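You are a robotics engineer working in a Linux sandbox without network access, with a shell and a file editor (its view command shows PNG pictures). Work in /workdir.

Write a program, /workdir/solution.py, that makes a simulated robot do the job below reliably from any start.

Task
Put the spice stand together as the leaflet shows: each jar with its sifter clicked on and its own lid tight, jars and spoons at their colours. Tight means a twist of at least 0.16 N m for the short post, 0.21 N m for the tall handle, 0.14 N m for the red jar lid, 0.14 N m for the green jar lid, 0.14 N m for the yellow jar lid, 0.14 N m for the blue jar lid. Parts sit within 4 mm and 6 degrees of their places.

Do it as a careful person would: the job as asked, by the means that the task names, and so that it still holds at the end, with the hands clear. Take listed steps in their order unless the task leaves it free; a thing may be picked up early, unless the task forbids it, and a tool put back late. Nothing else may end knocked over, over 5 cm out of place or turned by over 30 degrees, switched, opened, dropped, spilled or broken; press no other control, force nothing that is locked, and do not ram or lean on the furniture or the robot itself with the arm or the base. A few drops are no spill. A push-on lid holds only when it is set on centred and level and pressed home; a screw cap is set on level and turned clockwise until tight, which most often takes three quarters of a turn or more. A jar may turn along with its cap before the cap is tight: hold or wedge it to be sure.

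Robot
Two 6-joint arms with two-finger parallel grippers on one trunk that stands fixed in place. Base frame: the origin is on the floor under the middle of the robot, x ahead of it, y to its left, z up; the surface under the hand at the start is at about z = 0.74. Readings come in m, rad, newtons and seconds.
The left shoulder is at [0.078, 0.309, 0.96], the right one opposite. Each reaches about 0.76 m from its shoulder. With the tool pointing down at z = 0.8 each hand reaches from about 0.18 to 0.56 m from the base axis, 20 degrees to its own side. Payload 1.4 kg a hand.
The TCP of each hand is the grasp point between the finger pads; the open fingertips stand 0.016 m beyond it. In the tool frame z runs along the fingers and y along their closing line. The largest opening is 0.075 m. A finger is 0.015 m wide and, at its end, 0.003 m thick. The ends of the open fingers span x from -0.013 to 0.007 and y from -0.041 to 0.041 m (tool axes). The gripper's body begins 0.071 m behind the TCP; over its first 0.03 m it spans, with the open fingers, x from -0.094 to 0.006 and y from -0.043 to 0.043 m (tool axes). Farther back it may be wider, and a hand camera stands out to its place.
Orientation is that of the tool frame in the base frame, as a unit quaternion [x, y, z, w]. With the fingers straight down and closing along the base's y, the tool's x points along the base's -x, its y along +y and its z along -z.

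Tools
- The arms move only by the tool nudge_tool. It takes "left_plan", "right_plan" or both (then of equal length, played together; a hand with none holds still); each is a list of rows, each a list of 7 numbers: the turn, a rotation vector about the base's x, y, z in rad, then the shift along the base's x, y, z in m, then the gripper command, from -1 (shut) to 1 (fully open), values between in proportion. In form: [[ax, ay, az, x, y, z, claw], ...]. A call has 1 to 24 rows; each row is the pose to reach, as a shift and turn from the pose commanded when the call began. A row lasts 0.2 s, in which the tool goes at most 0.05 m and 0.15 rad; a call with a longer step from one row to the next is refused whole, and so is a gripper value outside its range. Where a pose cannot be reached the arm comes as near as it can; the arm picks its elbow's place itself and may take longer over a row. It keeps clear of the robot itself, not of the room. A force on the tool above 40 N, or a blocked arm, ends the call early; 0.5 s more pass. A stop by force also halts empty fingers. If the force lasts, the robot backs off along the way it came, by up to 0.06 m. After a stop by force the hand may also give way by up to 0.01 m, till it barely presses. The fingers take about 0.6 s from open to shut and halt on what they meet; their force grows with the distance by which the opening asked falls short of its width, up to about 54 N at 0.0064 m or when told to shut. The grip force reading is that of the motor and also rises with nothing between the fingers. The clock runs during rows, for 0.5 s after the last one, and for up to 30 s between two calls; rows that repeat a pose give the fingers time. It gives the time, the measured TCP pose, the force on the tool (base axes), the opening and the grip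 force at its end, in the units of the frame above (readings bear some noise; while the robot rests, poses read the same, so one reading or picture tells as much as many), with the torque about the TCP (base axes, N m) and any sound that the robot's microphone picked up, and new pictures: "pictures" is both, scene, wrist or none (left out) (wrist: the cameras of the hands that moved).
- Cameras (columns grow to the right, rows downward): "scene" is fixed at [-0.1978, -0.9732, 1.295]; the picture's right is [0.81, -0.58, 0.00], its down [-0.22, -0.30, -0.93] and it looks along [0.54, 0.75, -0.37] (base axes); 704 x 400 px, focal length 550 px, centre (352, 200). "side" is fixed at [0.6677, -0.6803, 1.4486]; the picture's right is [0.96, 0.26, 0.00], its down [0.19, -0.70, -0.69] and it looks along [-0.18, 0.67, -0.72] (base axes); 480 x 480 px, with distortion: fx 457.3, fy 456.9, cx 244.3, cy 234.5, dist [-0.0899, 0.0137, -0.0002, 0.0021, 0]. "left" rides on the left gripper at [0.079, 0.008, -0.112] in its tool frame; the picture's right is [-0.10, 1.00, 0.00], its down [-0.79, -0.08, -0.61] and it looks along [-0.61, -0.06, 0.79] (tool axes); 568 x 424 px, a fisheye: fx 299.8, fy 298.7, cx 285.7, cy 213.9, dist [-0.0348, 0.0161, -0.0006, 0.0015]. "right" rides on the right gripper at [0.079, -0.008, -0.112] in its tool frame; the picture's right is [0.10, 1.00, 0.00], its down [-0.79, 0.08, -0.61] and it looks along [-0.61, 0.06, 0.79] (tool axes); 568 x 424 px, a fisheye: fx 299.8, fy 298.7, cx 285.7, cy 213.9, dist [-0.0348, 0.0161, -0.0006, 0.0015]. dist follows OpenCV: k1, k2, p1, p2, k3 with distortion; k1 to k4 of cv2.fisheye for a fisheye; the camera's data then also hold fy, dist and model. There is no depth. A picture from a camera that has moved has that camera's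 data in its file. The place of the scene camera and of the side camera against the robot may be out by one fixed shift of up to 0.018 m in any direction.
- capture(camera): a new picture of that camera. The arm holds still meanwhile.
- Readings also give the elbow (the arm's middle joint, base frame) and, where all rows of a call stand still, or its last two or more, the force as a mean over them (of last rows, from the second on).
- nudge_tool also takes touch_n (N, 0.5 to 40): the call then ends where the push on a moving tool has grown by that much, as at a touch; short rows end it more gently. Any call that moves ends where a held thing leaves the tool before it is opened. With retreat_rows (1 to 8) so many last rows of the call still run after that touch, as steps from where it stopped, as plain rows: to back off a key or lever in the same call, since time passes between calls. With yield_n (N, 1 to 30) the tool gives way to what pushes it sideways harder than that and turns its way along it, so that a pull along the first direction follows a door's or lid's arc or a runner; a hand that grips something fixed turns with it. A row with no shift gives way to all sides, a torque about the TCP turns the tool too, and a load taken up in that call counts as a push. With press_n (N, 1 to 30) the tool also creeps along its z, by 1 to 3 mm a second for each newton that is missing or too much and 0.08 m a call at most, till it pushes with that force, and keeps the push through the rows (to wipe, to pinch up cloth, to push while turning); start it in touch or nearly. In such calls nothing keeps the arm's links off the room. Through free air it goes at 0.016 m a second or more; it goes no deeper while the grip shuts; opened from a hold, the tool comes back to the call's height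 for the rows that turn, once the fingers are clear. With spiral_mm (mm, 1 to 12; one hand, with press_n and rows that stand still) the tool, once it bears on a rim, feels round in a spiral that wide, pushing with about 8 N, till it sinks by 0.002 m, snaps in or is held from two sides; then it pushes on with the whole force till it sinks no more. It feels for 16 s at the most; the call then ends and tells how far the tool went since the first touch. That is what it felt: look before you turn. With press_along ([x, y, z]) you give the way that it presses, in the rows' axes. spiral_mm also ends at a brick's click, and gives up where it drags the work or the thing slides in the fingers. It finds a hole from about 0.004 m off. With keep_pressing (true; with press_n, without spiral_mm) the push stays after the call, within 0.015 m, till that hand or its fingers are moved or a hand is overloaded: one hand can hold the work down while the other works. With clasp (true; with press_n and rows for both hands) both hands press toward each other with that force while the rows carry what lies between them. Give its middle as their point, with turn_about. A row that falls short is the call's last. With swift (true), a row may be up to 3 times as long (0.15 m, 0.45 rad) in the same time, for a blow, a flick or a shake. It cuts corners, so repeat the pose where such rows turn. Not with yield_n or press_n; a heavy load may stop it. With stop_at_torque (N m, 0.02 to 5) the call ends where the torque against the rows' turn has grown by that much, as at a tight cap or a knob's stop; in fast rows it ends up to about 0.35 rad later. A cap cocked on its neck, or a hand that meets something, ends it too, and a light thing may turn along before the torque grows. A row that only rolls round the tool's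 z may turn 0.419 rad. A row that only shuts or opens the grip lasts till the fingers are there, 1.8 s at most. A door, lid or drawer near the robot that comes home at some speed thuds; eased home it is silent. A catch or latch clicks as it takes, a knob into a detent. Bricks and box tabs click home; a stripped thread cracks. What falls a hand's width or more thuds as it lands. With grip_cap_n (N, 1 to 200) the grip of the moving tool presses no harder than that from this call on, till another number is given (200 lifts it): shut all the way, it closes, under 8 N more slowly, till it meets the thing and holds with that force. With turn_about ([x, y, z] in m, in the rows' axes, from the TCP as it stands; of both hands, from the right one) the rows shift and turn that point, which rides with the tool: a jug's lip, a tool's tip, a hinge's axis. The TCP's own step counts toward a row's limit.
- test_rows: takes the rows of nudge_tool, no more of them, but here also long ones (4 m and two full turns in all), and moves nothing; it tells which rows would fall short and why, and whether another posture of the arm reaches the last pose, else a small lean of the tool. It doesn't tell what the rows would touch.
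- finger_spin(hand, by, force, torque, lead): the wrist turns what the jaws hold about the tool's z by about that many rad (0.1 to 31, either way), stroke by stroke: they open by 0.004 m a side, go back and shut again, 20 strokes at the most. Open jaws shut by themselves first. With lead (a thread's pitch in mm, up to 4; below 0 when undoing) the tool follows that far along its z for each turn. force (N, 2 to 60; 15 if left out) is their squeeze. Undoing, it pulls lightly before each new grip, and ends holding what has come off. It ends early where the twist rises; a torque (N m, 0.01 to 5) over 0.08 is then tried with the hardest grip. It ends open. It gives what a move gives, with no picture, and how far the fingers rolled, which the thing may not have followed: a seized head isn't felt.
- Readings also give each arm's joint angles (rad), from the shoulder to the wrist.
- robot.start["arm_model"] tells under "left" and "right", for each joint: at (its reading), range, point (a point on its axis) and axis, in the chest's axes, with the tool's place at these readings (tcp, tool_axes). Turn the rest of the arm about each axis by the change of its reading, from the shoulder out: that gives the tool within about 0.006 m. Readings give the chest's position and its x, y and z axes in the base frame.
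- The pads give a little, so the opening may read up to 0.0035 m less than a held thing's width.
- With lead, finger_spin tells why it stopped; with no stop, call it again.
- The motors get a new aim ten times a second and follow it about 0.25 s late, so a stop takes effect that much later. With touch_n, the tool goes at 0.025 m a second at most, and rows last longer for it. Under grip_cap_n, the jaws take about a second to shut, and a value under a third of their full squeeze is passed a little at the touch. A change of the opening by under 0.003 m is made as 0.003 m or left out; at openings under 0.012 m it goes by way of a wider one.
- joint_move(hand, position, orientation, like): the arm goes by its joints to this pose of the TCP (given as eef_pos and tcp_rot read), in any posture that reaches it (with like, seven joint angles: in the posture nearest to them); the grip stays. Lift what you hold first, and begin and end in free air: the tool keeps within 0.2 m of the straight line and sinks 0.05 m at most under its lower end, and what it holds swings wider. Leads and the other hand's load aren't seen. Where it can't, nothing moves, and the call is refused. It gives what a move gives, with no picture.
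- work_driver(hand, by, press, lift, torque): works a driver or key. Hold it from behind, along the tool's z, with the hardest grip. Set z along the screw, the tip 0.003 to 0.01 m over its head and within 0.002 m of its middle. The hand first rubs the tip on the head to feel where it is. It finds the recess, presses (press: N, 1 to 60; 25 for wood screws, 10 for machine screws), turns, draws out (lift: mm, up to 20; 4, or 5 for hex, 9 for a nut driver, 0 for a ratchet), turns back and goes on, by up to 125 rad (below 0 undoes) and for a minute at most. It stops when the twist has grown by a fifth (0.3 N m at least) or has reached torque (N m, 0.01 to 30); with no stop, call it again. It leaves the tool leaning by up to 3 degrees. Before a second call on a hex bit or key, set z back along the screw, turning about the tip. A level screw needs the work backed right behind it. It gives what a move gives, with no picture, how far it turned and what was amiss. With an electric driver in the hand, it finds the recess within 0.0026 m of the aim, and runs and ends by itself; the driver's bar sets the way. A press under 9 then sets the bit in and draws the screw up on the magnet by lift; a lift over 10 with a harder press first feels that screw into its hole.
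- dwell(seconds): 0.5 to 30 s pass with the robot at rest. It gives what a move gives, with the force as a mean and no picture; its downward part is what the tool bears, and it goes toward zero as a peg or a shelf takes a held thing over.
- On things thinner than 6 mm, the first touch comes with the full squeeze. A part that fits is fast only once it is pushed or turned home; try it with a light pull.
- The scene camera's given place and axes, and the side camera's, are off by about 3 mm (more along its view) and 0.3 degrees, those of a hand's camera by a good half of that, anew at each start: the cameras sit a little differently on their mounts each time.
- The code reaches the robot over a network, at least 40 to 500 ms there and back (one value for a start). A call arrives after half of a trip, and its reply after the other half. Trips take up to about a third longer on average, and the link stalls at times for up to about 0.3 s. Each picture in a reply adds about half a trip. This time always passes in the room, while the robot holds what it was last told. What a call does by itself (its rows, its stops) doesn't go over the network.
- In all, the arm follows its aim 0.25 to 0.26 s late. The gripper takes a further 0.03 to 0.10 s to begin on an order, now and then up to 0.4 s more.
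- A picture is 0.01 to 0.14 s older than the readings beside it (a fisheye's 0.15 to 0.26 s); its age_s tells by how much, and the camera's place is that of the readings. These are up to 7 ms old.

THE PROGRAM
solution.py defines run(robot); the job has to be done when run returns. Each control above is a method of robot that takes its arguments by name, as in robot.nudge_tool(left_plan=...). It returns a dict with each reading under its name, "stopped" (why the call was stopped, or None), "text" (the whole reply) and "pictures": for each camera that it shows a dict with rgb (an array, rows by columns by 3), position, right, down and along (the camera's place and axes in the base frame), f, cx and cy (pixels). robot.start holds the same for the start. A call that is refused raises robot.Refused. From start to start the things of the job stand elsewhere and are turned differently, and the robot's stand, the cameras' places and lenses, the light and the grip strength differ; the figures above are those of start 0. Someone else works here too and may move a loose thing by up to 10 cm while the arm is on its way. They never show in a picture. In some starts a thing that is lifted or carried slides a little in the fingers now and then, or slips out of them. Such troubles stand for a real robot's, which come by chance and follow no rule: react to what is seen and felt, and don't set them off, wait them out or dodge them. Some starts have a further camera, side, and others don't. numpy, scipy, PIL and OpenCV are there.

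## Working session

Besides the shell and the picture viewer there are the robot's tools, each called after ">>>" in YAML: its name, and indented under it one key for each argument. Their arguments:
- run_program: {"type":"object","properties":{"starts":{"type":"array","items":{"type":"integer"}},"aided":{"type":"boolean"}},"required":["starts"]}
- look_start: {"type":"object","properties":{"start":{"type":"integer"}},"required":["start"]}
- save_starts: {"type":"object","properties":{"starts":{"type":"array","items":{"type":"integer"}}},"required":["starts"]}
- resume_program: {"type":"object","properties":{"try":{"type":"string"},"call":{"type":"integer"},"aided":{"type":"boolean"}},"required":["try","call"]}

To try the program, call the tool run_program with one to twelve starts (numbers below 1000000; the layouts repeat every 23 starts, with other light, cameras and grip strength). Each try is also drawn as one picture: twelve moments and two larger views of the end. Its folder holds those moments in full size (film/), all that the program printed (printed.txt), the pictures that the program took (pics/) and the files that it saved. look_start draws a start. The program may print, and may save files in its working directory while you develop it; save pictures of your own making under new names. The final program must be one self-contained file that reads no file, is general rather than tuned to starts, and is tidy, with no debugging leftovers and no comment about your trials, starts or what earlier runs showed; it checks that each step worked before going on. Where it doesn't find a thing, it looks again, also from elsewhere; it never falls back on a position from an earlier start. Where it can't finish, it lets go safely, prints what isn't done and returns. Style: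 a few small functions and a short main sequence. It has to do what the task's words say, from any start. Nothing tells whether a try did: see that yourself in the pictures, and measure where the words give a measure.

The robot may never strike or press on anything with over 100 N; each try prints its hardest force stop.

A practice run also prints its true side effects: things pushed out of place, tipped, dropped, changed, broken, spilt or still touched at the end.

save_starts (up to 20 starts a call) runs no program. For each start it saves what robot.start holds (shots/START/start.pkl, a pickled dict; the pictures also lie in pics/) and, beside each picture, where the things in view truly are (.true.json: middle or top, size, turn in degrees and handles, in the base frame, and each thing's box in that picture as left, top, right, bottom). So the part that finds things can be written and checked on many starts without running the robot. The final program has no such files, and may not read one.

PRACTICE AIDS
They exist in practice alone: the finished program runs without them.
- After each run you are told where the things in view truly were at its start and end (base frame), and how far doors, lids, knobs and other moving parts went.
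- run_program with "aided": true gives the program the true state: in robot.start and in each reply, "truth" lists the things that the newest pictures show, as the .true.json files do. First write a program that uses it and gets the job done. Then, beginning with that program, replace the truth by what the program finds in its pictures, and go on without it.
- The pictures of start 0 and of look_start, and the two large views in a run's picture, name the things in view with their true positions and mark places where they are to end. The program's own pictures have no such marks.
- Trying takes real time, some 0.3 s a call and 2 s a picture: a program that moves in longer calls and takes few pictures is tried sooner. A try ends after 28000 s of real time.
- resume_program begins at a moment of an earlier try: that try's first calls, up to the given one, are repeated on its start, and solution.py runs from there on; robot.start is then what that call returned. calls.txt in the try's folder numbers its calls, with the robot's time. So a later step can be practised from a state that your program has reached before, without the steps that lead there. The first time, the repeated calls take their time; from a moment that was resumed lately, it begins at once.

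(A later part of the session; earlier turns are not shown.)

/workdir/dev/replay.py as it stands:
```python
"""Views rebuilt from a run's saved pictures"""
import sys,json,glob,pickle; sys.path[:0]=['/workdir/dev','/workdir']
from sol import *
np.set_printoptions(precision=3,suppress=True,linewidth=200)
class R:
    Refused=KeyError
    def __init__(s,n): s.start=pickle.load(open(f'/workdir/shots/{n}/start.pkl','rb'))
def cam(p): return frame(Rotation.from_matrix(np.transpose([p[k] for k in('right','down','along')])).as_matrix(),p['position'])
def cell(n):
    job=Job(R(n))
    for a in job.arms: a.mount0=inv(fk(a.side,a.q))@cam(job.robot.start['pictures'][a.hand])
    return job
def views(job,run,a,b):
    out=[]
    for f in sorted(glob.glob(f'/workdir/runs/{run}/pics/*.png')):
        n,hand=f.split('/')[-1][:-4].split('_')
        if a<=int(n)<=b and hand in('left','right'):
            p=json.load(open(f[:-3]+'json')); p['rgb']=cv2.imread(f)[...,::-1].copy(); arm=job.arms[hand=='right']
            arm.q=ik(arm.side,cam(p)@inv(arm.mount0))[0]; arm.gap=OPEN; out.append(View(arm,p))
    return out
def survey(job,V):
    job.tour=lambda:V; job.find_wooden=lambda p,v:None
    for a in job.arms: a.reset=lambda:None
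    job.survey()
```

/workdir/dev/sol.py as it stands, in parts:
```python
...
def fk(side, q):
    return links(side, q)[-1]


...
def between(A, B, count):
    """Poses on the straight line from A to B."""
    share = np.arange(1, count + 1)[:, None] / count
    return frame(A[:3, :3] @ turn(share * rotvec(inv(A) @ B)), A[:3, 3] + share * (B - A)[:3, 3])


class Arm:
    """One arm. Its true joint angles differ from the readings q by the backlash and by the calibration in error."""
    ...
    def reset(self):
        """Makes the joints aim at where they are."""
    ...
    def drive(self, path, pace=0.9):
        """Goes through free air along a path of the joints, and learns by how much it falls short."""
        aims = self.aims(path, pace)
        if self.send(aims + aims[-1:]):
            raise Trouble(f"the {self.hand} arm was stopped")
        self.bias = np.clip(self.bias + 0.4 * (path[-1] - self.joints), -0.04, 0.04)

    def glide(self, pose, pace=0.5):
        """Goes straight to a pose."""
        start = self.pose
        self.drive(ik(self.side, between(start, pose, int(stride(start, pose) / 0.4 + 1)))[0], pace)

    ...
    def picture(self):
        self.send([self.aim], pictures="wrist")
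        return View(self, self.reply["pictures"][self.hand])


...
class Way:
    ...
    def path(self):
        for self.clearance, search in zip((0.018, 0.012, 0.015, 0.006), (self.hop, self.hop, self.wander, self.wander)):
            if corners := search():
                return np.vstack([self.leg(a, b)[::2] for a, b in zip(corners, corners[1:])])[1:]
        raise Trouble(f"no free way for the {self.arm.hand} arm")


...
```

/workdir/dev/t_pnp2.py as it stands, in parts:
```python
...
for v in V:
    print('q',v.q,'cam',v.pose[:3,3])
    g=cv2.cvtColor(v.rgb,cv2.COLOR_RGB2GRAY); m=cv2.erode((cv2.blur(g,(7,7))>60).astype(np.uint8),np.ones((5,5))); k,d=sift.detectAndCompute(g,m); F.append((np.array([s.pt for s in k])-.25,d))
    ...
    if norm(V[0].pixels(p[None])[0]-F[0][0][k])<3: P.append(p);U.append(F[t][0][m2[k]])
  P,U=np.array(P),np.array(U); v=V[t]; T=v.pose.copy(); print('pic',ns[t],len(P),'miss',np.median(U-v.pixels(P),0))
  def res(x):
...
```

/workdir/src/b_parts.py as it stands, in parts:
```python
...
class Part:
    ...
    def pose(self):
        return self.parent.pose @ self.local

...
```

```bash
cd /workdir && cat dev/hook.py; grep -n "MOVE\|TROUBLE\|CARRY" runs/055_start142/log.txt | head -20
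```

```text
"""development only: logging, overlays, checkpoints"""
import os,pickle,time,sys
import sol
from sol import *
cv2.setNumThreads(1)
np.set_printoptions(precision=1,suppress=True,linewidth=200)
class Counted:
    def __init__(s,robot,n=0): s._r=robot; s.Refused=robot.Refused; s.start=robot.start; s.n=n; s.last=robot.start; s.truth=robot.start.get('truth'); s.t=robot.start['time_s']
    def __getattr__(s,name):
        if name.startswith('_'): raise AttributeError(name)
        def call(**kw):
            if time.time()-T0>LIMIT: log('GAVE UP for time'); raise TimeoutError
            t0=time.time(); r=getattr(s._r,name)(**kw); CLOCK['pic' if r.get('pictures') else 'move']+=time.time()-t0; s.n+=1; s.last=r; s.t=r.get('time_s',s.t)
            if r.get('truth') and r.get('pictures'): s.truth=r['truth']
            extra=[l for l in r['text'].split('\n') if l and not l.startswith(('left_','right_','chest','time_s','left j','right j')) and 'picture' not in l and 'stops so far' not in l and 'camera' not in l]
            if extra or r['stopped']: log('  robot:',r['stopped'] or '',*[l[:200] for l in extra if l not in str(r['stopped'])])
            return r
        return call
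LIMIT=3*3600; ROBOT=None; CLOCK={'pic':0,'move':0}; T0=time.time()
import resource
def clock(): return 'real %.0f cpu %.0f pics %.0f moves %.0f MB %.0f'%(time.time()-T0,time.process_time(),CLOCK['pic'],CLOCK['move'],resource.getrusage(0).ru_maxrss/1024)
def log(*a): print(f'[{ROBOT.n} {ROBOT.t:.0f}s]',*a,flush=True)
def overlay(sc,v,sup,zoom=1.5):
    im=cv2.resize(v.rgb[...,::-1],None,fx=zoom,fy=zoom,interpolation=cv2.INTER_CUBIC)
    for p in sup:
        o=Outline(v,p,p.pose,sc.rods(but=p))
        if not len(o): continue
        off,f=o.edges()
        for u,g in zip(o.pixels,f&(abs(off)<1.3)): cv2.circle(im,tuple(((u+.5)*zoom*8-4).astype(int).tolist()),7,(255,255,0) if g else (255,0,255),-1,shift=3)
        cv2.putText(im,'%.2f'%sup[p],tuple((o.pixels.mean(0)*zoom).astype(int).tolist()),0,.4,(0,0,0),1)
    return im
_absorb=Scene.absorb
def absorb(self,view,first=None):
    before=first.pose if first is not None and first.found else None
    sup=_absorb(self,view,first); os.makedirs('v',exist_ok=True)
    if first is not None or VERBOSE:
        im=overlay(self,view,sup); cv2.putText(im,f'{ROBOT.n} {first.name if first else ""}',(5,20),0,.7,(0,0,255),2)
        cv2.imwrite(f'v/{ROBOT.n:04d}.jpg',im,[1,85])
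        if before is not None: log('  look',first.name,'%.2f'%sup.get(first,-1),'moved',(first.pose-before)[:3,3]*1e3,'%.1fdeg'%np.degrees(np.arccos(min(1,first.pose[:3,2]@before[:3,2]))),'low:',*[f'{p.name} {s:.2f}' for p,s in sup.items() if s<.5 and p is not first])
    return sup
VERBOSE=False
Scene.absorb=absorb
def checkpoint(cell,tag):
    rb=cell.robot; cell.robot=None
    keep=[(a.robot,a.reply) for a in cell.arms]
    for a in cell.arms: a.robot=a.reply=None
    pickle.dump((cell,ROBOT.n),open(f'ck_{tag}.pkl','wb'))
    for a,(r,p) in zip(cell.arms,keep): a.robot,a.reply=r,p
    cell.robot=rb
def begin(robot,ck=None):
    global ROBOT
    if ck:
        cell,n=pickle.load(open(f'/workdir/runs/{ck}.pkl','rb')); ROBOT=Counted(robot,n)
        for a in cell.arms: a.robot=ROBOT; a.read(robot.start)
        cell.__class__=Job; cell.robot=ROBOT; cell.suspects=set(); cell.fresh=set()
        for p in cell.scene.all: p.shape=Shape(p.kind,p.colour); p.__dict__.setdefault('evidence',1)
        return cell
    ROBOT=Counted(robot); return Job(ROBOT)
def truth(name):
    return [t for t in (ROBOT.truth or []) if name in t['name']]
def describe(m):
    g=grips(m.part.kind,m.part.colour); T=m.part.pose@m.tool; ac=lambda c:np.degrees(np.arccos(min(1,c)))
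    return '%s %s %s t%.0f p%.0f i%.0f -> %s %s'%(m.arm.hand[0],m.part.name,'PULL' if m.grip is None else 'h%.0f'%(g.points[m.grip][2]*1e3),ac(-m.tool[2,2])*np.sign(m.tool[2,0]),ac(-T[2,2]),np.degrees(np.arcsin(abs(T[2,1]))),'up' if m.goal[2,2]>.7 else 'lying',m.goal[:2,3].round(2).tolist())
def exerted(arm,at,moved=0):
    """force and torque about the point at, from the joints' deflection"""
    w=np.linalg.solve(screws(arm.side,arm.q).T,STIFFNESS*(arm.aim-arm.q-arm.bias-DRAG*moved))
    return w[3:],w[:3]-np.cross(at,w[3:])
def rel(arm,seat):
    D=inv(seat)@arm.load.pose; return 'at %s tilt %.1f'%(D[:3,3]*1e3,np.degrees(np.arccos(min(1,D[2,2]))))
_put_away=Job.put_away
def put_away(self,arm): log('PUT AWAY',arm.load.name); _put_away(self,arm)
Job.put_away=put_away
_settle=Arm.settle
def settle(self,pose,point=np.zeros(3),*a,**kw):
    n=ROBOT.n; _settle(self,pose,point,*a,**kw); log('  settle',ROBOT.n-n,(apply(self.pose,point)-apply(pose,point))*1e3,'bias',self.bias*1e3,'spare %.2f'%ik(self.side,pose)[1])
Arm.settle=settle
def rims(sc,v,p):
    """median miss (mm, outward) of each rim and flank of a part"""
    o=Outline(v,p,p.pose,sc.rods(but=p),400); off,f=o.edges(5.); J=np.einsum('mi,mij->mj',o.normal,o.slope)[:,3:]; mm=off/norm(J)*1e3
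    flank=abs(o.rows[:,5])>.5; key=np.c_[norm(o.rows[:,:2])*1e3,np.where(flank,-1,o.rows[:,2]*1e3),np.where(flank,np.sign(o.normal[:,0]),np.where(abs(J[:,2])>.4*norm(J),np.sign(J[:,2]),0))].round()
    return ' | '.join('r%d z%d %+d: %.1f (%d/%d)'%(*k,np.median(mm[m&f]) if (m&f).any() else 9,(m&f).sum(),m.sum()) for k in np.unique(key,axis=0) for m in [(key==k).all(1)] if m.sum()>2)
def orbit(c,arm,p,views):
    for yaw,pitch,roll,d in views:
        h=np.arctan2(*(p.middle-shoulder(arm.side))[1::-1])+yaw; T=tool_pose(p.middle,h,pitch,roll)@shift(-d*Z)
        if ik(arm.side,T)[1]<.05: log('no',yaw,pitch,roll); continue
        c.travel(arm,T); v=arm.picture(); c.scene.absorb(v,p); print('   ',rims(c.scene,v,p))
_push=Arm.push
def push(self,poses,force,*a,**kw):
    why=_push(self,poses,force,*a,**kw); T=poses[-1]; pt=self.load.local[:3,3] if self.load else np.zeros(3)
    if self.load: log('  push at',(inv(self.load.place)@self.load.pose)[:3,3]*1e3,'F',self.reply[self.hand+'_force'])
    else: log('  push',np.atleast_2d(force)[-1].round(0),'off',(apply(self.pose,pt)-apply(T,pt))*1e3,'rot',np.degrees(rotvec(self.pose@inv(T))),'F',self.reply[self.hand+'_force'],'Mz %.2f'%self.reply[self.hand+'_moment'][2],'axis %.2f'%self.moment(apply(self.pose,a[0] if a else pt)))
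    return why
Arm.push=push
def brief(*names):
    return ' '.join('%s %s z%s yaw %s tilt %s;'%(t['name'],t['centre'][:2],t['foot_top_z'],t['yaw'],t['tilt']) for n in names for t in truth(n))
_find=Scene.find
def find(self,part,views,area,*a):
    e,pose=_find(self,part,views,area,*a); m=apply(pose,part.height/2*Z)
    if part.kind in('post','handle') or part.parent or e<.45: log('  find',part.name,'%.2f'%e,m[:2].round(3).tolist(),'axis %.0f'%np.degrees(np.arctan2(pose[1,2],pose[0,2])) if pose[2,2]<.7 else 'up',len(views))
    return e,pose
Scene.find=find

_next=Job.next_move
def next_move(self,part):
    m,last=_next(self,part); last and log('MOVE',describe(m)); return m,last
Job.next_move=next_move
_stroke=Planner.stroke
def stroke(self,part,*a):
    s=_stroke(self,part,*a)
    if part.seated: log('STROKE',part.name,s.arm.hand,'span %.0f tilt %.0f cost %.1f'%(np.degrees(s.span),np.degrees(np.arccos(min(1,-s.tool[2,2]))),s.cost))
    return s
Planner.stroke=stroke
_mount=Job.mount
def mount(self,part):
    log('MOUNT',part.name,clock())
    if CHECK: checkpoint(self,'%04d'%ROBOT.n)
    try: _mount(self,part)
    except (Trouble,self.robot.Refused) as e: raise
    log('DONE',part.name)
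Job.mount=mount
CHECK=True
sol.print=lambda *a: log('TROUBLE',*a)
_jaws=Arm.jaws
def jaws(self,opening,force=None):
    _jaws(self,opening,force)
    if opening==0: log('  grip %.1f F %.0f'%(self.gap*1e3,self.reply[self.hand+'_grasp_force']))
Arm.jaws=jaws
_search=Cell.search
def search(self):
    log('SEARCH'); _search(self); log('  lost:',[p.name for p in self.scene.all if not p.found])
Cell.search=search
_sits=Fitter.sits
def sits(self,arm,part,height):
    ok=_sits(self,arm,part,height)
    m=inv(part.seat)@part.local; log('CONFIRM',part.name,m[:3,3]*1e3,'tilt %.1f'%np.degrees(np.arccos(min(1,m[2,2]))),'' if ok else 'BAD'); return ok
Fitter.sits=sits
_carry=Cell.carry_out
def carry_out(self,m): log('CARRY',describe(m)); _carry(self,m)
Cell.carry_out=carry_out
_wander=Way.wander
def wander(self):
    t=time.time(); c=_wander(self); log('  wander',c and len(c),'%.1fs'%(time.time()-t)); return c
Way.wander=wander
def whole(robot,ck=None,steps=7,extra=None):
    """the job, from a checkpoint on; ends at the first part that is given up"""
    job=begin(robot,ck)
    if not ck: job.attempt(job.survey); log('SURVEY',[p.name for p in job.scene.all if not p.found],*['%s %.2f'%(p.kind,p.evidence) for p in job.scene.all],clock()); checkpoint(job,'%04ds'%ROBOT.n)
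    if extra: job.attempt(extra,job)
    if steps and not job.scene.post.seated: job.attempt(job.berth)
    for step in job.scene.steps[:steps]:
        if not all(p.done for p in step) and not job.complete(step): log('GAVE UP',*[p.name for p in step if not p.done]); break
    job.leave(); log('END',clock())
START=int(os.getcwd().split('start')[-1]) if 'start' in os.getcwd() else -1

import builtins,io
_out=[]
def quiet(fn):
    """keeps the log in log.txt, so that the tool's reply stays short"""
    def run(robot):
        f=open('log.txt','w'); old=sys.stdout; sys.stdout=f
        try: fn(robot)
        except TimeoutError: pass
        finally: sys.stdout=old; f.close(); print(*[l[:110] for l in open('log.txt') if 'TROUBLE' in l or 'GAVE' in l or 'END' in l][-12:],sep='')
    return run

def true_skew(part):
    t,p=truth(part.colour+' measuring'),truth('holder plate')
    return 'true %.0f tilt %s'%((p[0]['yaw']+180+90*COLOURS.index(part.colour)-t[0]['yaw']+180)%360-180,t[0]['tilt']) if t and p else ''
_close=Cell.close_views
def close_views(self,part):
    views=_close(self,part)
    if part.kind=='spoon':
        rb=self.robot; self.robot=None; keep=[(a.robot,a.reply) for a in self.arms]
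        for a in self.arms: a.robot=a.reply=None
        pickle.dump((self,part,views,true_skew(part)),open('sp_%04d.pkl'%ROBOT.n,'wb'))
        for a,(r,p) in zip(self.arms,keep): a.robot,a.reply=r,p
        self.robot=rb
    return views
Cell.close_views=close_views
_stands=Fitter.stands
def stands(self,part):
    ok=_stands(self,part); m=inv(part.seat)@part.local
    log('STANDS',part.name,m[:3,3]*1e3,'tilt %.1f skew %.1f'%(np.degrees(np.arccos(min(1,m[2,2]))),part.skew/DEG),true_skew(part),'' if ok else 'BAD'); return ok
Fitter.stands=stands
_swivel=Planner.swivel
def swivel(self,part):
    s=_swivel(self,part); log('SWIVEL',part.name,s.arm.hand,'width %.0f span %.0f tilt %.0f cost %.1f'%(s.width*1e3,s.span/DEG,np.degrees(np.arccos(min(1,-s.tool[2,2]))),s.cost)); return s
Planner.swivel=swivel
_let_go=Cell.let_go
def let_go(self,arm,width):
    _let_go(self,arm,width)
    for p in self.scene.spoons:
        if p.socketed and not p.done and norm(p.middle-arm.pose[:3,3])<.13: log('  let go',p.name,'skew %.1f'%(p.skew/DEG))
Cell.let_go=let_go
24:[91 237s] CARRY l sifter h5 t-0 p0 i0 -> up [0.54, 0.17]
35:[115 288s] CARRY r sifter h5 t-0 p0 i0 -> up [0.27, -0.0]
46:[140 339s] CARRY l sifter h5 t-0 p0 i0 -> up [0.54, 0.22]
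57:[161 380s] CARRY l base h23 t-0 p0 i0 -> up [0.41, 0.04]
66:[177 411s] CARRY l blue jar h64 t-55 p55 i0 -> up [0.66, 0.12]
77:[197 455s] CARRY r red lid h12 t-40 p40 i0 -> up [0.52, 0.12]
89:[220 507s] CARRY r yellow jar h64 t-24 p24 i0 -> up [0.29, 0.05]
99:[238 542s] CARRY r green lid PULL t-67 p67 i67 -> up [0.72, -0.04]
112:[296 669s] CARRY r green lid PULL t55 p55 i52 -> up [0.68, -0.07]
125:[348 784s] CARRY r green lid PULL t55 p55 i52 -> up [0.69, -0.07]
138:[399 897s] CARRY r green lid PULL t55 p55 i52 -> up [0.69, -0.06]
151:[451 1008s] CARRY r green lid PULL t55 p55 i52 -> up [0.69, -0.06]
164:[504 1126s] CARRY r green lid PULL t55 p55 i52 -> up [0.66, -0.04]
177:[557 1242s] CARRY r yellow spoon h58 t76 p13 i0 -> lying [0.55, -0.17]
191:[579 1292s] CARRY l blue jar h64 t-45 p44 i1 -> up [0.26, 0.15]
199:[594 1336s] TROUBLE something has been moved
212:[660 1468s] CARRY l post h53 t-105 p51 i50 -> lying [0.56, 0.03]
222:[679 1512s] TROUBLE the fingers missed the post
231:[729 1627s] TROUBLE no hand can bring the post to its place
236:[765 1705s] TROUBLE no hand can bring the post to its place
```

```bash
cd /workdir && sed -n 99,125p runs/055_start142/log.txt | cut -c1-220; sed -n 210,224p runs/055_start142/log.txt | cut -c1-220
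```

```text
[238 542s] CARRY r green lid PULL t-67 p67 i67 -> up [0.72, -0.04]
[239 548s]   grip 0.0 F 0
[242 555s]   look green lid 1.00 moved [ 0.   0.1 -0.1] 0.0deg low:
[244 562s]   look green jar 0.69 moved [-0.1  0.1  0.1] 0.0deg low:
[246 566s]   look blue jar 0.79 moved [0. 0. 0.] 0.1deg low:
[249 576s]   look green lid 1.00 moved [ 0.  0. -0.] 0.0deg low:
[253 581s]   settle 4 [ 0.8 -1.2  1.8] bias [ -1.4   6.5 -21.6   5.9  -3.2  -0.6] spare 0.10
[254 582s]   look green lid 0.16 moved [-0.  0.  0.] 0.0deg low:
[255 585s]   push [-0. -0. -3.] off [-0.9 -1.8  0.5] rot [-0.3  1.   0.3] F [-0.2, -0.1, 5.4] Mz 0.02 axis 0.02
[256 588s]   push [-1. -1. -3.] off [ 1.1  2.7 -0.1] rot [ 0.4 -0.1  0.7] F [10.0, 4.8, -2.4] Mz 0.03 axis 0.03
[260 594s]   look green lid 0.96 moved [  5.3 -18.2   0. ] 0.0deg low:
[260 594s] SEARCH
[296 669s]   lost: []
[296 669s] CARRY r green lid PULL t55 p55 i52 -> up [0.68, -0.07]
[297 678s]   grip 0.0 F 16
[299 684s]   look green lid 1.00 moved [ 0.2 -0.1 -0. ] 0.0deg low:
[301 687s]   look blue jar 0.62 moved [ 0. -0.  0.] 0.0deg low:
[303 692s]   look green lid 0.97 moved [ 0.  0. -0.] 0.0deg low:
[304 694s]   settle 1 [0.1 0.2 3.1] bias [-0.3  2.3 -8.4 -1.5  0.5 -1.3] spare 0.25
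[305 695s]   look green lid 0.94 moved [-0.  -0.1 -0. ] 0.0deg low:
[306 697s]   push [-0. -0. -3.] off [-0.2  0.5  2. ] rot [0.2 0.4 0. ] F [-6.8, -3.0, 6.7] Mz 0.08 axis 0.09
[307 701s]   push [-1. -1. -3.] off [-1.2 -1.  -2.3] rot [-0.3  0.6 -0.1] F [2.5, 1.5, 1.6] Mz 0.09 axis 0.09
[311 706s]   look green lid 0.11 moved [-0.  -0.  -0.1] 0.0deg low:
[311 706s] SEARCH
[348 784s]   find green lid 0.91 [0.73, -0.054] up 16
[348 784s]   lost: []
[348 784s] CARRY r green lid PULL t55 p55 i52 -> up [0.69, -0.07]
[660 1468s]   find blue jar 0.40 [0.303, 0.106] up 16
[660 1468s]   lost: []
[660 1468s] CARRY l post h53 t-105 p51 i50 -> lying [0.56, 0.03]
[663 1492s]   look post 0.63 moved [ 0.  0. -0.] 0.0deg low: green lid 0.35
[665 1495s]   look post 0.66 moved [-0.  0. -0.] 0.0deg low: green lid 0.36
[667 1498s]   look post 0.57 moved [-0.  0. -0.] 0.0deg low: green lid 0.48
[668 1499s]   settle 1 [ 0.2  0.6 -1.8] bias [-1.8  3.1 -6.   4.  -4.9 -3.2] spare 0.23
[672 1504s]   settle 3 [-0.2  1.3 -0.9] bias [-1.7  2.9 -9.1  3.8 -4.1 -3.9] spare 0.16
[673 1505s]   look post 0.44 moved [-0.  0.  0.] 0.0deg low: green lid 0.24
[677 1510s]   settle 3 [ 0.2 -0.2 -1.4] bias [-1.1 -3.9 15.3 -3.7 -1.4 -0.9] spare 0.13
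[678 1511s]   grip 0.0 F 26
[679 1512s]   grip 0.0 F 25
[679 1512s] TROUBLE the fingers missed the post
[684 1518s] SEARCH
[720 1595s]   find blue jar 0.39 [0.303, 0.105] up 16
```

```bash
cd /workdir
cat > solution.py <<'EOF'
import sys; sys.path[:0]=['/workdir/dev']
import hook; from hook import *
hook.LIMIT=900
def run(robot):
    np.set_printoptions(precision=3)
    arm=Arm(robot,'right'); 
    def show(t):
        r=arm.reply; print(t,r['right_joint angles'],r['right_eef_pos'],r['right_force'],r['chest axes'][0])
    arm.reset()
    q0=arm.q.copy(); q1=np.array([0.36,1.304,1.14,-0.402,1.855,1.662])
    A,B=fk(-1,q0),fk(-1,q1)
    arm.opening=0
    arm.picture(); show('rest')
    for T in [*between(A,B,4),*between(B,A,4),B,A]:
        arm.glide(T,0.3); arm.picture(); show('step')
    arm.picture(); show('rest')
EOF
sed -n 248,256p runs/055_start142/calls.txt
```

```text
248 574.8 s nudge_tool
249 575.7 s nudge_tool
250 578.0 s nudge_tool
251 579.1 s nudge_tool
252 580.1 s nudge_tool
253 581.2 s nudge_tool
254 582.1 s nudge_tool
255 585.0 s nudge_tool
256 588.5 s nudge_tool
```

>>> resume_program:
  try: "055_start142"
  call: 254

```text
start 142: the program ran to its end; ended at 609 s after 23 calls; force stops 0; side effects: none; picture: runs/056_start142/film.png
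truly, at the start (base frame, m): spice stand base middle [0.462, 0.019, 0.754], turned 48.0 degrees; holder plate middle [0.405, 0.229, 0.763], turned -44.0 degrees; paprika spice jar middle [0.377, -0.134, 0.785], turned -42.0 degrees; red measuring spoon middle [0.196, 0.056, 0.746], turned -134.0 degrees; sage spice jar middle [0.438, -0.175, 0.785], turned 0.0 degrees; green measuring spoon middle [0.225, 0.108, 0.746], turned -134.0 degrees; mustard spice jar middle [0.541, -0.103, 0.785], turned -69.0 degrees; yellow measuring spoon middle [0.271, 0.132, 0.745], turned -134.0 degrees; allspice spice jar middle [0.645, 0.0, 0.785], turned 75.0 degrees; blue measuring spoon middle [0.287, 0.172, 0.745], turned -133.0 degrees; short post middle [0.737, 0.036, 0.753], turned 71.0 degrees; tall handle middle [0.585, 0.105, 0.753], turned -13.0 degrees; white sifter middle [0.311, -0.061, 0.744], turned -16.0 degrees; red jar lid middle [0.653, -0.107, 0.75], turned 144.0 degrees; white sifter middle [0.305, 0.034, 0.744], turned 135.0 degrees; green jar lid middle [0.753, -0.045, 0.75], turned -39.0 degrees
truly, at the end (base frame, m): spice stand base middle [0.417, 0.023, 0.754], turned 45.0 degrees; holder plate middle [0.4, 0.232, 0.763], turned -39.0 degrees; paprika spice jar middle [0.377, -0.134, 0.785], turned -42.0 degrees; red measuring spoon middle [0.196, 0.056, 0.746], turned -134.0 degrees; sage spice jar middle [0.438, -0.175, 0.785], turned 0.0 degrees; green measuring spoon middle [0.225, 0.108, 0.746], turned -134.0 degrees; mustard spice jar middle [0.284, 0.039, 0.785], turned -39.0 degrees; yellow measuring spoon middle [0.271, 0.132, 0.745], turned -134.0 degrees; allspice spice jar middle [0.653, 0.101, 0.785], turned 136.0 degrees; blue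 measuring spoon middle [0.287, 0.172, 0.745], turned -133.0 degrees; short post middle [0.737, 0.036, 0.753], turned 71.0 degrees; tall handle middle [0.585, 0.105, 0.753], turned -13.0 degrees; white sifter middle [0.311, -0.061, 0.744], turned -16.0 degrees; red jar lid middle [0.517, 0.107, 0.75], turned 159.0 degrees; white sifter middle [0.266, -0.01, 0.744], turned 22.0 degrees; green jar lid middle [0.753, -0.045, 0.75], turned -39.0 degrees
rest [0.361, 1.599, 0.0, 0.506, -0.08, 1.855, 1.662] [0.7612, -0.0397, 0.7756] [1.9, 1.1, -1.2] [1.0, 0.0, 0.0]
step [0.377, 1.499, 0.0, 0.738, -0.183, 1.854, 1.663] [0.7429, -0.0348, 0.7637] [7.6, 2.9, -4.5] [1.0, 0.0, 0.0]
step [0.349, 1.414, 0.0, 0.902, -0.286, 1.854, 1.663] [0.7416, -0.0559, 0.7741] [6.3, 2.1, -3.7] [1.0, 0.0, 0.0]
step [0.361, 1.353, 0.0, 1.035, -0.349, 1.85, 1.663] [0.7257, -0.0524, 0.7716] [6.9, 2.7, -3.1] [1.0, 0.0, 0.0]
step [0.363, 1.304, 0.0, 1.14, -0.403, 1.862, 1.663] [0.7156, -0.0574, 0.7725] [6.1, 1.5, -4.1] [1.0, 0.0, 0.0]
step [0.363, 1.349, 0.0, 1.026, -0.353, 1.85, 1.662] [0.7286, -0.0495, 0.7798] [-4.1, -1.5, 2.0] [1.0, 0.0, 0.0]
step [0.365, 1.412, 0.0, 0.901, -0.291, 1.862, 1.66] [0.7392, -0.0473, 0.776] [-7.0, -2.7, 2.3] [1.0, 0.0, 0.0]
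step [0.358, 1.487, 0.0, 0.735, -0.202, 1.852, 1.665] [0.7521, -0.0453, 0.7774] [-5.5, -4.0, 2.3] [1.0, 0.0, 0.0]
step [0.368, 1.602, 0.0, 0.496, -0.079, 1.866, 1.662] [0.7613, -0.0365, 0.7778] [-7.6, -2.9, 2.3] [1.0, 0.0, 0.0]
step [0.354, 1.306, 0.0, 1.148, -0.393, 1.855, 1.662] [0.7144, -0.0637, 0.7662] [6.1, 3.4, -3.9] [1.0, 0.0, 0.0]
step [0.37, 1.593, 0.0, 0.506, -0.08, 1.854, 1.655] [0.7603, -0.0335, 0.7796] [-7.9, -2.1, 1.8] [1.0, 0.0, 0.0]
rest [0.37, 1.593, 0.0, 0.506, -0.08, 1.854, 1.655] [0.7603, -0.0334, 0.7796] [-7.1, -2.7, 3.2] [1.0, 0.0, 0.0]
```

```bash
cd /workdir; ls runs/056_start142/pics | grep png | tr '\n' ' '; for n in 284 287 292; do cp runs/055_start142/pics/${n}_right.* runs/056_start142/pics/ -n; done; cat runs/056_start142/printed.txt | head -3
```

```text
293_right.png 295_right.png 297_right.png 299_right.png 301_right.png 304_right.png 306_right.png 308_right.png 310_right.png 312_right.png 314_right.png 316_right.png 317_right.png rest [0.361, 1.599, 0.0, 0.506, -0.08, 1.855, 1.662] [0.7612, -0.0397, 0.7756] [1.9, 1.1, -1.2] [1.0, 0.0, 0.0]
step [0.377, 1.499, 0.0, 0.738, -0.183, 1.854, 1.663] [0.7429, -0.0348, 0.7637] [7.6, 2.9, -4.5] [1.0, 0.0, 0.0]
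step [0.349, 1.414, 0.0, 0.902, -0.286, 1.854, 1.663] [0.7416, -0.0559, 0.7741] [6.3, 2.1, -3.7] [1.0, 0.0, 0.0]
```

```bash
cd /workdir && cp runs/055_start142/ck_0056s.pkl runs/056_start142/ && python3 dev/t_pnp2.py 056_start142 ck_0056s 287 284 292 293 295 297 299 301 304 306 308 310 312 314 316 317 | grep -v joints
```

```text
[-1.703 -0.299 -0.031  0.51  -0.53  -3.167  0.    -1.079  0.489 -1.446 -4.279  0.   ]
[ 0.484 -1.145  0.018 -2.265 -2.     0.634  0.    -1.754 -0.252  2.051 -5.178  0.   ]
q [ 0.36   1.304  1.14  -0.402  1.855  1.662] cam [0.602 0.024 0.822]
q [ 0.665  1.062  0.691  0.738  1.652 -0.77 ] cam [ 0.52  -0.051  0.956]
q [ 0.362  1.61   0.484 -0.071  1.858  1.664] cam [0.647 0.042 0.823]
q [ 0.362  1.607  0.489 -0.073  1.858  1.664] cam [0.647 0.042 0.823]
q [ 0.362  1.608  0.487 -0.07   1.857  1.663] cam [0.647 0.042 0.823]
q [ 0.377  1.505  0.727 -0.177  1.854  1.663] cam [0.628 0.046 0.814]
q [ 0.35   1.418  0.893 -0.28   1.854  1.664] cam [0.628 0.027 0.823]
q [ 0.362  1.357  1.03  -0.345  1.851  1.663] cam [0.611 0.029 0.821]
q [ 0.364  1.306  1.136 -0.399  1.863  1.663] cam [0.602 0.026 0.822]
q [ 0.365  1.352  1.019 -0.348  1.85   1.663] cam [0.613 0.031 0.828]
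q [ 0.365  1.417  0.892 -0.286  1.863  1.661] cam [0.625 0.035 0.824]
q [ 0.358  1.493  0.725 -0.196  1.852  1.666] cam [0.637 0.036 0.825]
q [ 0.368  1.61   0.479 -0.07   1.866  1.661] cam [0.646 0.046 0.824]
q [ 0.354  1.308  1.143 -0.39   1.856  1.663] cam [0.602 0.02  0.817]
q [ 0.37   1.603  0.485 -0.069  1.854  1.655] cam [0.644 0.047 0.826]
q [ 0.37   1.603  0.484 -0.069  1.854  1.655] cam [0.644 0.047 0.826]
pic 292 23 miss [-2.301 23.108]
 free: turn deg [0.077 0.275 1.951] shift mm [-4.523 16.117 -3.19 ] med res 0.1547254850576465
pic 293 26 miss [-2.341 23.931]
 free: turn deg [0.039 0.279 1.939] shift mm [-5.09  16.459 -3.261] med res 0.19678014646454756
pic 295 21 miss [-2.686 23.158]
 free: turn deg [0.274 0.364 1.262] shift mm [-2.922 19.609 -1.404] med res 0.19762415656740018
pic 297 29 miss [0.015 7.16 ]
 free: turn deg [0.105 0.139 0.435] shift mm [-1.688  5.996 -1.526] med res 0.1513796192680843
pic 299 31 miss [ 0.605 -0.961]
 free: turn deg [0.103 1.016 0.329] shift mm [ 0.105 -3.546  6.082] med res 0.18530032874088675
pic 301 30 miss [ 2.171 -4.261]
 free: turn deg [-0.12   0.577  0.031] shift mm [ 0.684 -6.581  2.557] med res 0.18372408705836563
pic 304 27 miss [ 2.001 -3.46 ]
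 free: turn deg [ 0.05   0.259 -0.319] shift mm [ 2.974 -3.23   0.538] med res 0.09585246252714796
pic 306 36 miss [ 0.466 -5.053]
 free: turn deg [ 0.128 -0.527  0.22 ] shift mm [ 2.556 -7.941 -2.368] med res 0.15948438213878546
pic 308 33 miss [ 0.56 -4.94]
 free: turn deg [-0.087  0.247  0.135] shift mm [ 0.597 -6.967  2.304] med res 0.18483189520802057
pic 310 31 miss [-0.612  3.344]
 free: turn deg [-0.204  0.243  0.497] shift mm [-0.237  0.9    1.12 ] med res 0.21346646222688292
pic 312 28 miss [-3.627 23.264]
 free: turn deg [0.179 0.119 1.749] shift mm [-4.218 17.53  -2.484] med res 0.22255376555114026
pic 314 23 miss [ 1.333 -1.254]
 free: turn deg [-0.009 -0.119  0.126] shift mm [ 1.461 -3.126 -1.929] med res 0.08479546333289534
pic 316 25 miss [-3.673 22.22 ]
 free: turn deg [0.072 0.212 1.616] shift mm [-4.344 17.03  -1.665] med res 0.2834187189833557
pic 317 28 miss [-3.5   21.897]
 free: turn deg [0.072 0.19  1.521] shift mm [-4.295 17.552 -1.879] med res 0.22332360983751443
```

```bash
cd /workdir && for f in runs/04[169]_*/log.txt runs/05[35]_*/log.txt; do awk -v f=$f '/CARRY|MOVE/{c=$0} /settle/{s=$NF; l=$0; getline n; if (n ~ /look/ && s<0.21 && (c ~ /PULL/ || c ~ /h53/)) print substr(f,6,13), substr(c,index(c,"s]")+3,38), "spare", s, substr(n,1,90)}' $f; done
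```

```text
041_start88/l CARRY l green lid PULL t55 p55 i52 ->  spare 0.08 [139 324s]   look green lid 0.00 moved [0. 0. 0.] 0.0deg low: blue jar 0.15 post 0.35
041_start88/l CARRY l green lid PULL t-67 p67 i53 -> spare 0.20 [200 467s]   look green lid 1.00 moved [27.   1.4  0.2] 0.0deg low:
041_start88/l CARRY r green lid PULL t-67 p67 i67 -> spare 0.12 [294 670s]   look green lid 0.97 moved [-0.1 -0.1  0. ] 0.0deg low:
046_start96/l CARRY r green lid PULL t-67 p67 i53 -> spare 0.12 [229 476s]   look green lid 0.00 moved [0. 0. 0.] 0.0deg low:
046_start96/l CARRY r green lid PULL t-67 p67 i53 -> spare 0.15 [278 581s]   look green lid 0.90 moved [ -0.5 -15.2   0. ] 0.0deg low:
049_start126/ CARRY l green lid PULL t-55 p55 i45 -> spare 0.20 [292 741s]   look green lid 0.91 moved [-0.1  0.1  0.1] 0.0deg low:
049_start134/ CARRY l green lid PULL t55 p55 i52 ->  spare 0.08 [203 522s]   look green lid 0.00 moved [0. 0. 0.] 0.0deg low: blue jar 0.08 post 0.25
049_start134/ CARRY l green lid PULL t55 p55 i52 ->  spare 0.18 [263 659s]   look green lid -1.00 moved [0. 0. 0.] 0.0deg low: blue jar 0.13 post 0.43
049_start134/ CARRY l green lid PULL t67 p67 i67 ->  spare 0.14 [346 844s]   look green lid -1.00 moved [0. 0. 0.] 0.0deg low: blue jar 0.11
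053_start142/ CARRY r green lid PULL t-67 p67 i53 -> spare 0.11 [226 503s]   look green lid 0.00 moved [0. 0. 0.] 0.0deg low: blue jar 0.22
053_start142/ CARRY r green lid PULL t-67 p67 i53 -> spare 0.08 [277 615s]   look green lid 0.00 moved [0. 0. 0.] 0.0deg low: blue jar 0.18
055_start103/ CARRY l green lid PULL t-63 p62 i50 -> spare 0.20 [291 666s]   look green lid 0.93 moved [-0.1  0.1 -0. ] 0.1deg low:
055_start119/ CARRY r green lid PULL t-67 p67 i67 -> spare 0.14 [259 561s]   look green lid 0.97 moved [ -3.7 -12.1   0. ] 0.0deg low:
055_start126/ CARRY l green lid PULL t-62 p62 i50 -> spare 0.20 [210 546s]   look green lid 0.86 moved [-0. -0.  0.] 0.0deg low:
055_start126/ CARRY l green lid PULL t-55 p55 i45 -> spare 0.19 [433 1121s]   look green lid 1.00 moved [-0.4  0.1  0. ] 0.0deg low:
055_start134/ CARRY r green lid PULL t-62 p62 i62 -> spare 0.17 [178 416s]   look green lid 0.98 moved [ 0.  0. -0.] 0.0deg low:
055_start142/ CARRY r green lid PULL t-67 p67 i67 -> spare 0.10 [254 582s]   look green lid 0.16 moved [-0.  0.  0.] 0.0deg low:
055_start88/l CARRY r green lid PULL t-62 p62 i62 -> spare 0.17 [185 426s]   look green lid 0.93 moved [-0. -0. -0.] 0.0deg low:
055_start96/l CARRY r green lid PULL t67 p67 i67 ->  spare 0.11 [331 695s]   look green lid 0.09 moved [0. 0. 0.] 0.0deg low: post 0.21
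```

```bash
cd /workdir && python3 - <<'EOF'
import cv2,numpy as np
ims=[cv2.imread(f'runs/056_start142/pics/{n}_right.png') for n in (304,306,308,310,312,314)]
cv2.imwrite('pics/far.jpg',np.vstack([np.hstack(ims[:3]),np.hstack(ims[3:])]))
EOF
for n in 304 306 308 310 312 314; do cut -c1-150 runs/056_start142/pics/${n}_right.json; echo; done
```

```text
{"position": [0.6064, 0.0184, 0.8105], "right": [0.4244, 0.167, 0.89], "down": [-0.4692, -0.8, 0.3739], "along": [0.7744, -0.5762, -0.2611], "f": 299.

{"position": [0.6181, 0.0243, 0.817], "right": [0.4076, 0.1609, 0.8989], "down": [-0.4656, -0.8102, 0.3562], "along": [0.7855, -0.5636, -0.2552], "f":

{"position": [0.6296, 0.0279, 0.8128], "right": [0.4077, 0.1631, 0.8984], "down": [-0.4744, -0.8028, 0.361], "along": [0.7803, -0.5733, -0.25], "f": 2

{"position": [0.6423, 0.0291, 0.8146], "right": [0.4082, 0.156, 0.8994], "down": [-0.4729, -0.8066, 0.3545], "along": [0.7809, -0.5701, -0.2556], "f":

{"position": [0.6514, 0.0384, 0.8137], "right": [0.4035, 0.1633, 0.9003], "down": [-0.4756, -0.8032, 0.3588], "along": [0.7817, -0.573, -0.2464], "f":

{"position": [0.6063, 0.0123, 0.8057], "right": [0.4411, 0.1689, 0.8814], "down": [-0.4649, -0.7971, 0.3854], "along": [0.7677, -0.5798, -0.273], "f":
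```

View /workdir/pics/far.jpg

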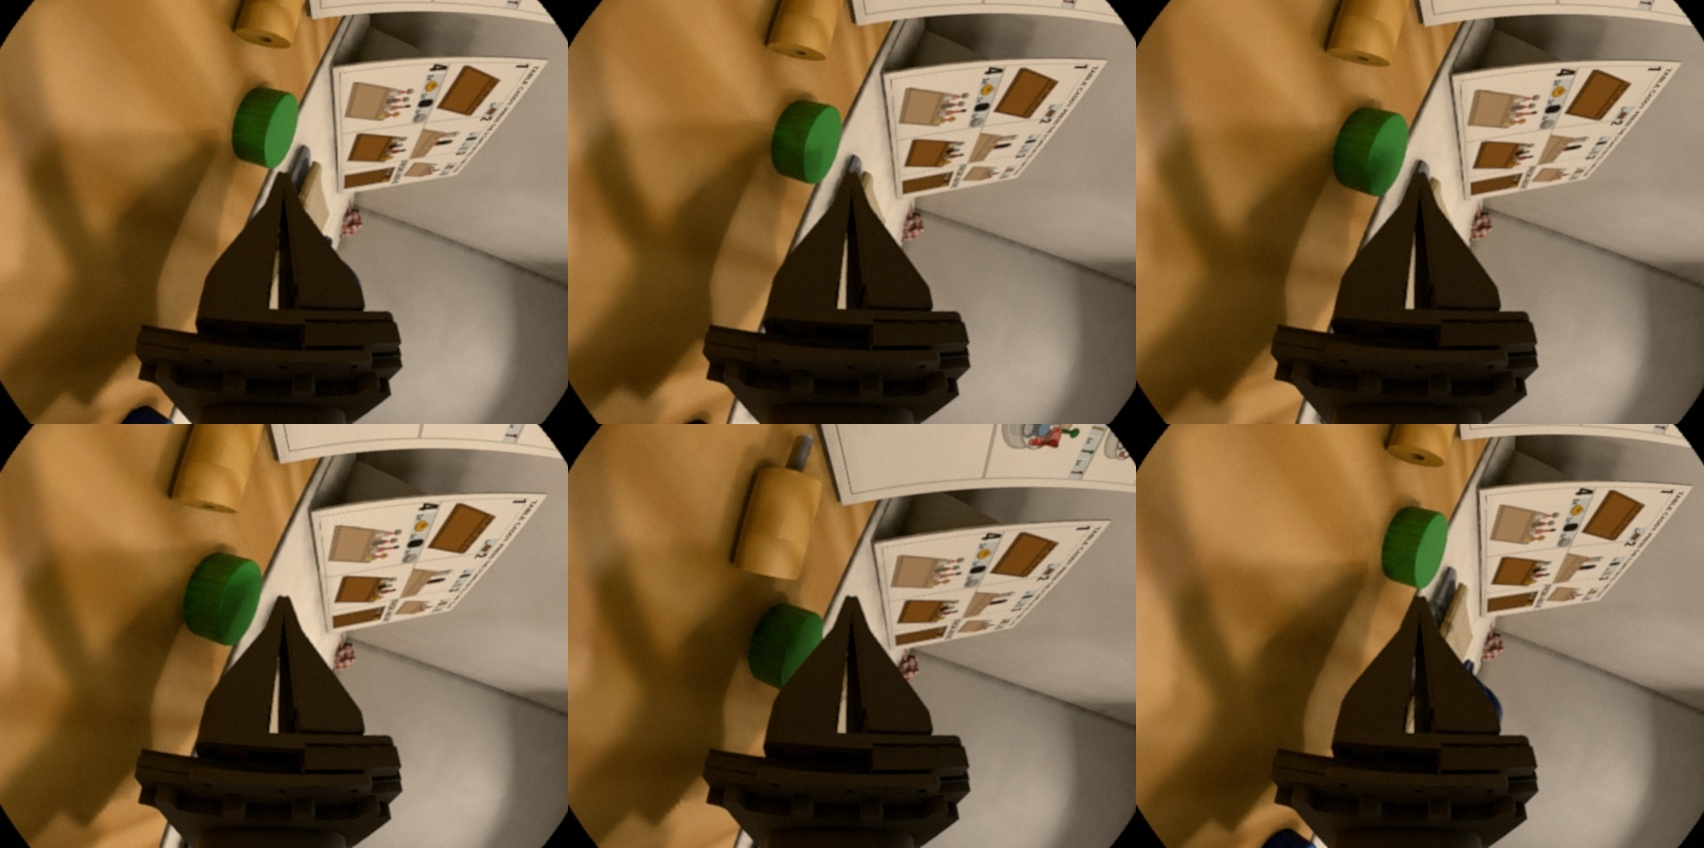

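```bash
cd /workdir && cat > solution.py <<'EOF'
import sys; sys.path[:0]=['/workdir/dev']
import hook; from hook import *
hook.LIMIT=900
def run(robot):
    np.set_printoptions(precision=3)
    arm=Arm(robot,'right'); 
    arm.reset(); arm.opening=0
    def go(q1,q2,q3,pitch=1.12,q5=1.855):
        q=np.array([q1,q2,q3,np.pi-pitch-q2-q3,q5,1.662]); arm.drive(np.linspace(arm.joints,q,4)[1:],0.5); arm.picture(); print(q,arm.pose[:3,3])
    go(.36,1.5,.49); go(.36,1.4,.49); go(.36,1.3,.49); go(.36,1.2,.49); go(.36,1.08,.73); go(.36,1.0,.9); go(.36,.9,1.14)
    go(.36,1.3,.73); go(.36,1.4,.73); go(.36,1.5,.6); go(.36,1.6,.38); go(.2,1.6,.49); go(.2,1.3,1.1);go(.2,1.5,.6); go(.5,1.5,.49); go(.5,1.5,.49,q5=1.5)
EOF
```

```text
(no output)
```

>>> resume_program:
  try: "055_start142"
  call: 254

```text
start 142: the program ran to its end; ended at 627 s after 33 calls; force stops 0; side effects: none; picture: runs/057_start142/film.png
truly, at the start (base frame, m): spice stand base middle [0.462, 0.019, 0.754], turned 48.0 degrees; holder plate middle [0.405, 0.229, 0.763], turned -44.0 degrees; paprika spice jar middle [0.377, -0.134, 0.785], turned -42.0 degrees; red measuring spoon middle [0.196, 0.056, 0.746], turned -134.0 degrees; sage spice jar middle [0.438, -0.175, 0.785], turned 0.0 degrees; green measuring spoon middle [0.225, 0.108, 0.746], turned -134.0 degrees; mustard spice jar middle [0.541, -0.103, 0.785], turned -69.0 degrees; yellow measuring spoon middle [0.271, 0.132, 0.745], turned -134.0 degrees; allspice spice jar middle [0.645, 0.0, 0.785], turned 75.0 degrees; blue measuring spoon middle [0.287, 0.172, 0.745], turned -133.0 degrees; short post middle [0.737, 0.036, 0.753], turned 71.0 degrees; tall handle middle [0.585, 0.105, 0.753],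 turned -13.0 degrees; white sifter middle [0.311, -0.061, 0.744], turned -16.0 degrees; red jar lid middle [0.653, -0.107, 0.75], turned 144.0 degrees; white sifter middle [0.305, 0.034, 0.744], turned 135.0 degrees; green jar lid middle [0.753, -0.045, 0.75], turned -39.0 degrees
truly, at the end (base frame, m): spice stand base middle [0.417, 0.023, 0.754], turned 45.0 degrees; holder plate middle [0.4, 0.232, 0.763], turned -39.0 degrees; paprika spice jar middle [0.377, -0.134, 0.785], turned -42.0 degrees; red measuring spoon middle [0.196, 0.056, 0.746], turned -134.0 degrees; sage spice jar middle [0.438, -0.175, 0.785], turned 0.0 degrees; green measuring spoon middle [0.225, 0.108, 0.746], turned -134.0 degrees; mustard spice jar middle [0.284, 0.039, 0.785], turned -39.0 degrees; yellow measuring spoon middle [0.271, 0.132, 0.745], turned -134.0 degrees; allspice spice jar middle [0.653, 0.101, 0.785], turned 136.0 degrees; blue measuring spoon middle [0.287, 0.172, 0.745], turned -133.0 degrees; short post middle [0.737, 0.036, 0.753], turned 71.0 degrees; tall handle middle [0.585, 0.105, 0.753], turned -13.0 degrees; white sifter middle [0.311, -0.061, 0.744], turned -16.0 degrees; red jar lid middle [0.517, 0.107, 0.75], turned 159.0 degrees; white sifter middle [0.266, -0.01, 0.744], turned 22.0 degrees; green jar lid middle [0.753, -0.045, 0.75], turned -39.0 degrees
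[0.36  1.5   0.49  0.032 1.855 1.662] [ 0.769 -0.039  0.832]
[0.36  1.4   0.49  0.132 1.855 1.662] [ 0.767 -0.039  0.876]
[0.36  1.3   0.49  0.232 1.855 1.662] [ 0.765 -0.041  0.933]
[0.36  1.2   0.49  0.332 1.855 1.662] [ 0.753 -0.042  0.98 ]
[0.36  1.08  0.73  0.212 1.855 1.662] [ 0.742 -0.05   0.976]
[0.36  1.    0.9   0.122 1.855 1.662] [ 0.73  -0.048  0.974]
[ 0.36   0.9    1.14  -0.018  1.855  1.662] [ 0.712 -0.059  0.963]
[ 0.36   1.3    0.73  -0.008  1.855  1.662] [ 0.761 -0.05   0.876]
[ 0.36   1.4    0.73  -0.108  1.855  1.662] [ 0.755 -0.04   0.824]
[ 0.36   1.5    0.6   -0.078  1.855  1.662] [ 0.765 -0.044  0.808]
[0.36  1.6   0.38  0.042 1.855 1.662] [ 0.768 -0.035  0.809]
[ 0.2    1.6    0.49  -0.068  1.855  1.662] [ 0.794 -0.158  0.771]
[ 0.2    1.3    1.1   -0.378  1.855  1.662] [ 0.752 -0.153  0.784]
[ 0.2    1.5    0.6   -0.078  1.855  1.662] [ 0.797 -0.167  0.803]
[0.5   1.5   0.49  0.032 1.855 1.662] [0.722 0.059 0.831]
[0.5   1.5   0.49  0.032 1.5   1.662] [0.688 0.108 0.835]
```

```bash
cd /workdir && P=$(ls runs/057_start142/pics | grep png | cut -c1-3 | tr '\n' ' '); for n in 284 287; do cp runs/055_start142/pics/${n}_right.* runs/057_start142/pics/ -n; done; cp runs/055_start142/ck_0056s.pkl runs/057_start142/; sed -i "s/print('q',v.q,'cam',v.pose\[:3,3\])/pass/; s/print('pic',ns\[t\],/print('pic',ns[t],v.q,/" dev/t_pnp2.py; python3 dev/t_pnp2.py 057_start142 ck_0056s 287 284 $P | grep -v joints
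```

```text
[-1.703 -0.299 -0.031  0.51  -0.53  -3.167  0.    -1.079  0.489 -1.446 -4.279  0.   ]
[ 0.484 -1.145  0.018 -2.265 -2.     0.634  0.    -1.754 -0.252  2.051 -5.178  0.   ]
pic 294 [ 0.361  1.607  0.491 -0.073  1.858  1.664] 26 miss [-2.502 23.7  ]
 free: turn deg [0.024 0.279 1.969] shift mm [-4.214 16.343 -3.064] med res 0.16705631572770585
pic 297 [0.356 1.51  0.465 0.044 1.85  1.661] 29 miss [-1.958 28.158]
 free: turn deg [-0.022  0.384  2.119] shift mm [-5.875 20.12  -2.274] med res 0.2520924260550359
pic 299 [0.365 1.404 0.501 0.121 1.862 1.663] 18 miss [-0.046 21.171]
 free: turn deg [-0.099  1.168  4.415] shift mm [-10.799   0.153   4.252] med res 0.4335556235116158
pic 301 [0.356 1.333 0.421 0.267 1.851 1.668] 13 miss [ 1.369 27.   ]
 free: turn deg [0.25  2.233 4.643] shift mm [-1.867  3.974  7.773] med res 0.4475077903820761
pic 303 [0.365 1.204 0.489 0.331 1.854 1.663] 11 miss [ 2.062 19.638]
 free: turn deg [0.187 1.25  2.704] shift mm [-1.151  8.174  3.144] med res 0.1541865405267231
pic 305 [0.355 1.084 0.731 0.22  1.859 1.663] 9 miss [1.004 6.738]
 free: turn deg [-0.276 -1.431 -2.305] shift mm [ -0.628  24.369 -12.743] med res 0.32276950083584666
pic 307 [0.369 1.004 0.893 0.134 1.855 1.659] 9 miss [ 0.381 -4.121]
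 free: turn deg [-0.347  0.38  -0.867] shift mm [5.84  0.912 0.535] med res 0.14897167148549784
pic 309 [ 0.359  0.905  1.128 -0.005  1.852  1.662] 15 miss [ 0.397 -0.272]
 free: turn deg [-0.155 -0.003 -0.15 ] shift mm [ 2.26   0.899 -1.515] med res 0.17492824842464927
pic 311 [0.348 1.302 0.714 0.006 1.86  1.663] 20 miss [-0.435  7.347]
 free: turn deg [ 0.014  0.06  -0.239] shift mm [-1.853 10.44  -0.142] med res 0.23058365849470874
pic 313 [ 0.367  1.395  0.735 -0.107  1.855  1.666] 26 miss [-0.521  2.694]
 free: turn deg [0.012 0.702 1.371] shift mm [-1.298 -5.051  4.251] med res 0.27049273151696696
pic 315 [ 0.352  1.504  0.587 -0.081  1.853  1.664] 32 miss [-2.059 15.37 ]
 free: turn deg [ 0.054 -0.246  1.663] shift mm [-3.857  8.238 -3.002] med res 0.1844362448268413
pic 317 [0.368 1.611 0.359 0.043 1.857 1.661] 28 miss [-3.923 29.373]
 free: turn deg [0.078 0.322 2.155] shift mm [-5.776 22.334 -2.028] med res 0.23493249113499814
pic 320 [ 0.197  1.619  0.479 -0.064  1.86   1.664] 16 miss [-2.364 30.475]
 free: turn deg [-0.297 -2.471  4.234] shift mm [ -1.074   8.047 -16.996] med res 0.49590083541340846
pic 322 [ 0.219  1.306  1.089 -0.367  1.854  1.665] 7 miss [ 0.566 63.838]
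 free: turn deg [-43.558  10.508 -14.803] shift mm [  0.099 129.829  31.684] med res 1.9613532755128062
pic 324 [ 0.181  1.517  0.564 -0.055  1.846  1.662] 3 miss [-0.795 98.83 ]
 free: turn deg [-179.936   23.69    26.801] shift mm [58.452 99.364 11.513] med res 0.01913241520583142
pic 326 [0.507 1.491 0.508 0.02  1.86  1.657] 9 miss [-2.877 18.039]
 free: turn deg [-0.037  0.567  1.333] shift mm [-3.955 16.433 -0.421] med res 0.32587280447580724
pic 328 [0.5   1.514 0.463 0.043 1.501 1.669] 5 miss [-3.584 20.266]
 free: turn deg [ 0.262 -0.115  1.323] shift mm [ 7.912 19.92  -2.026] med res 0.16742810407561137
```

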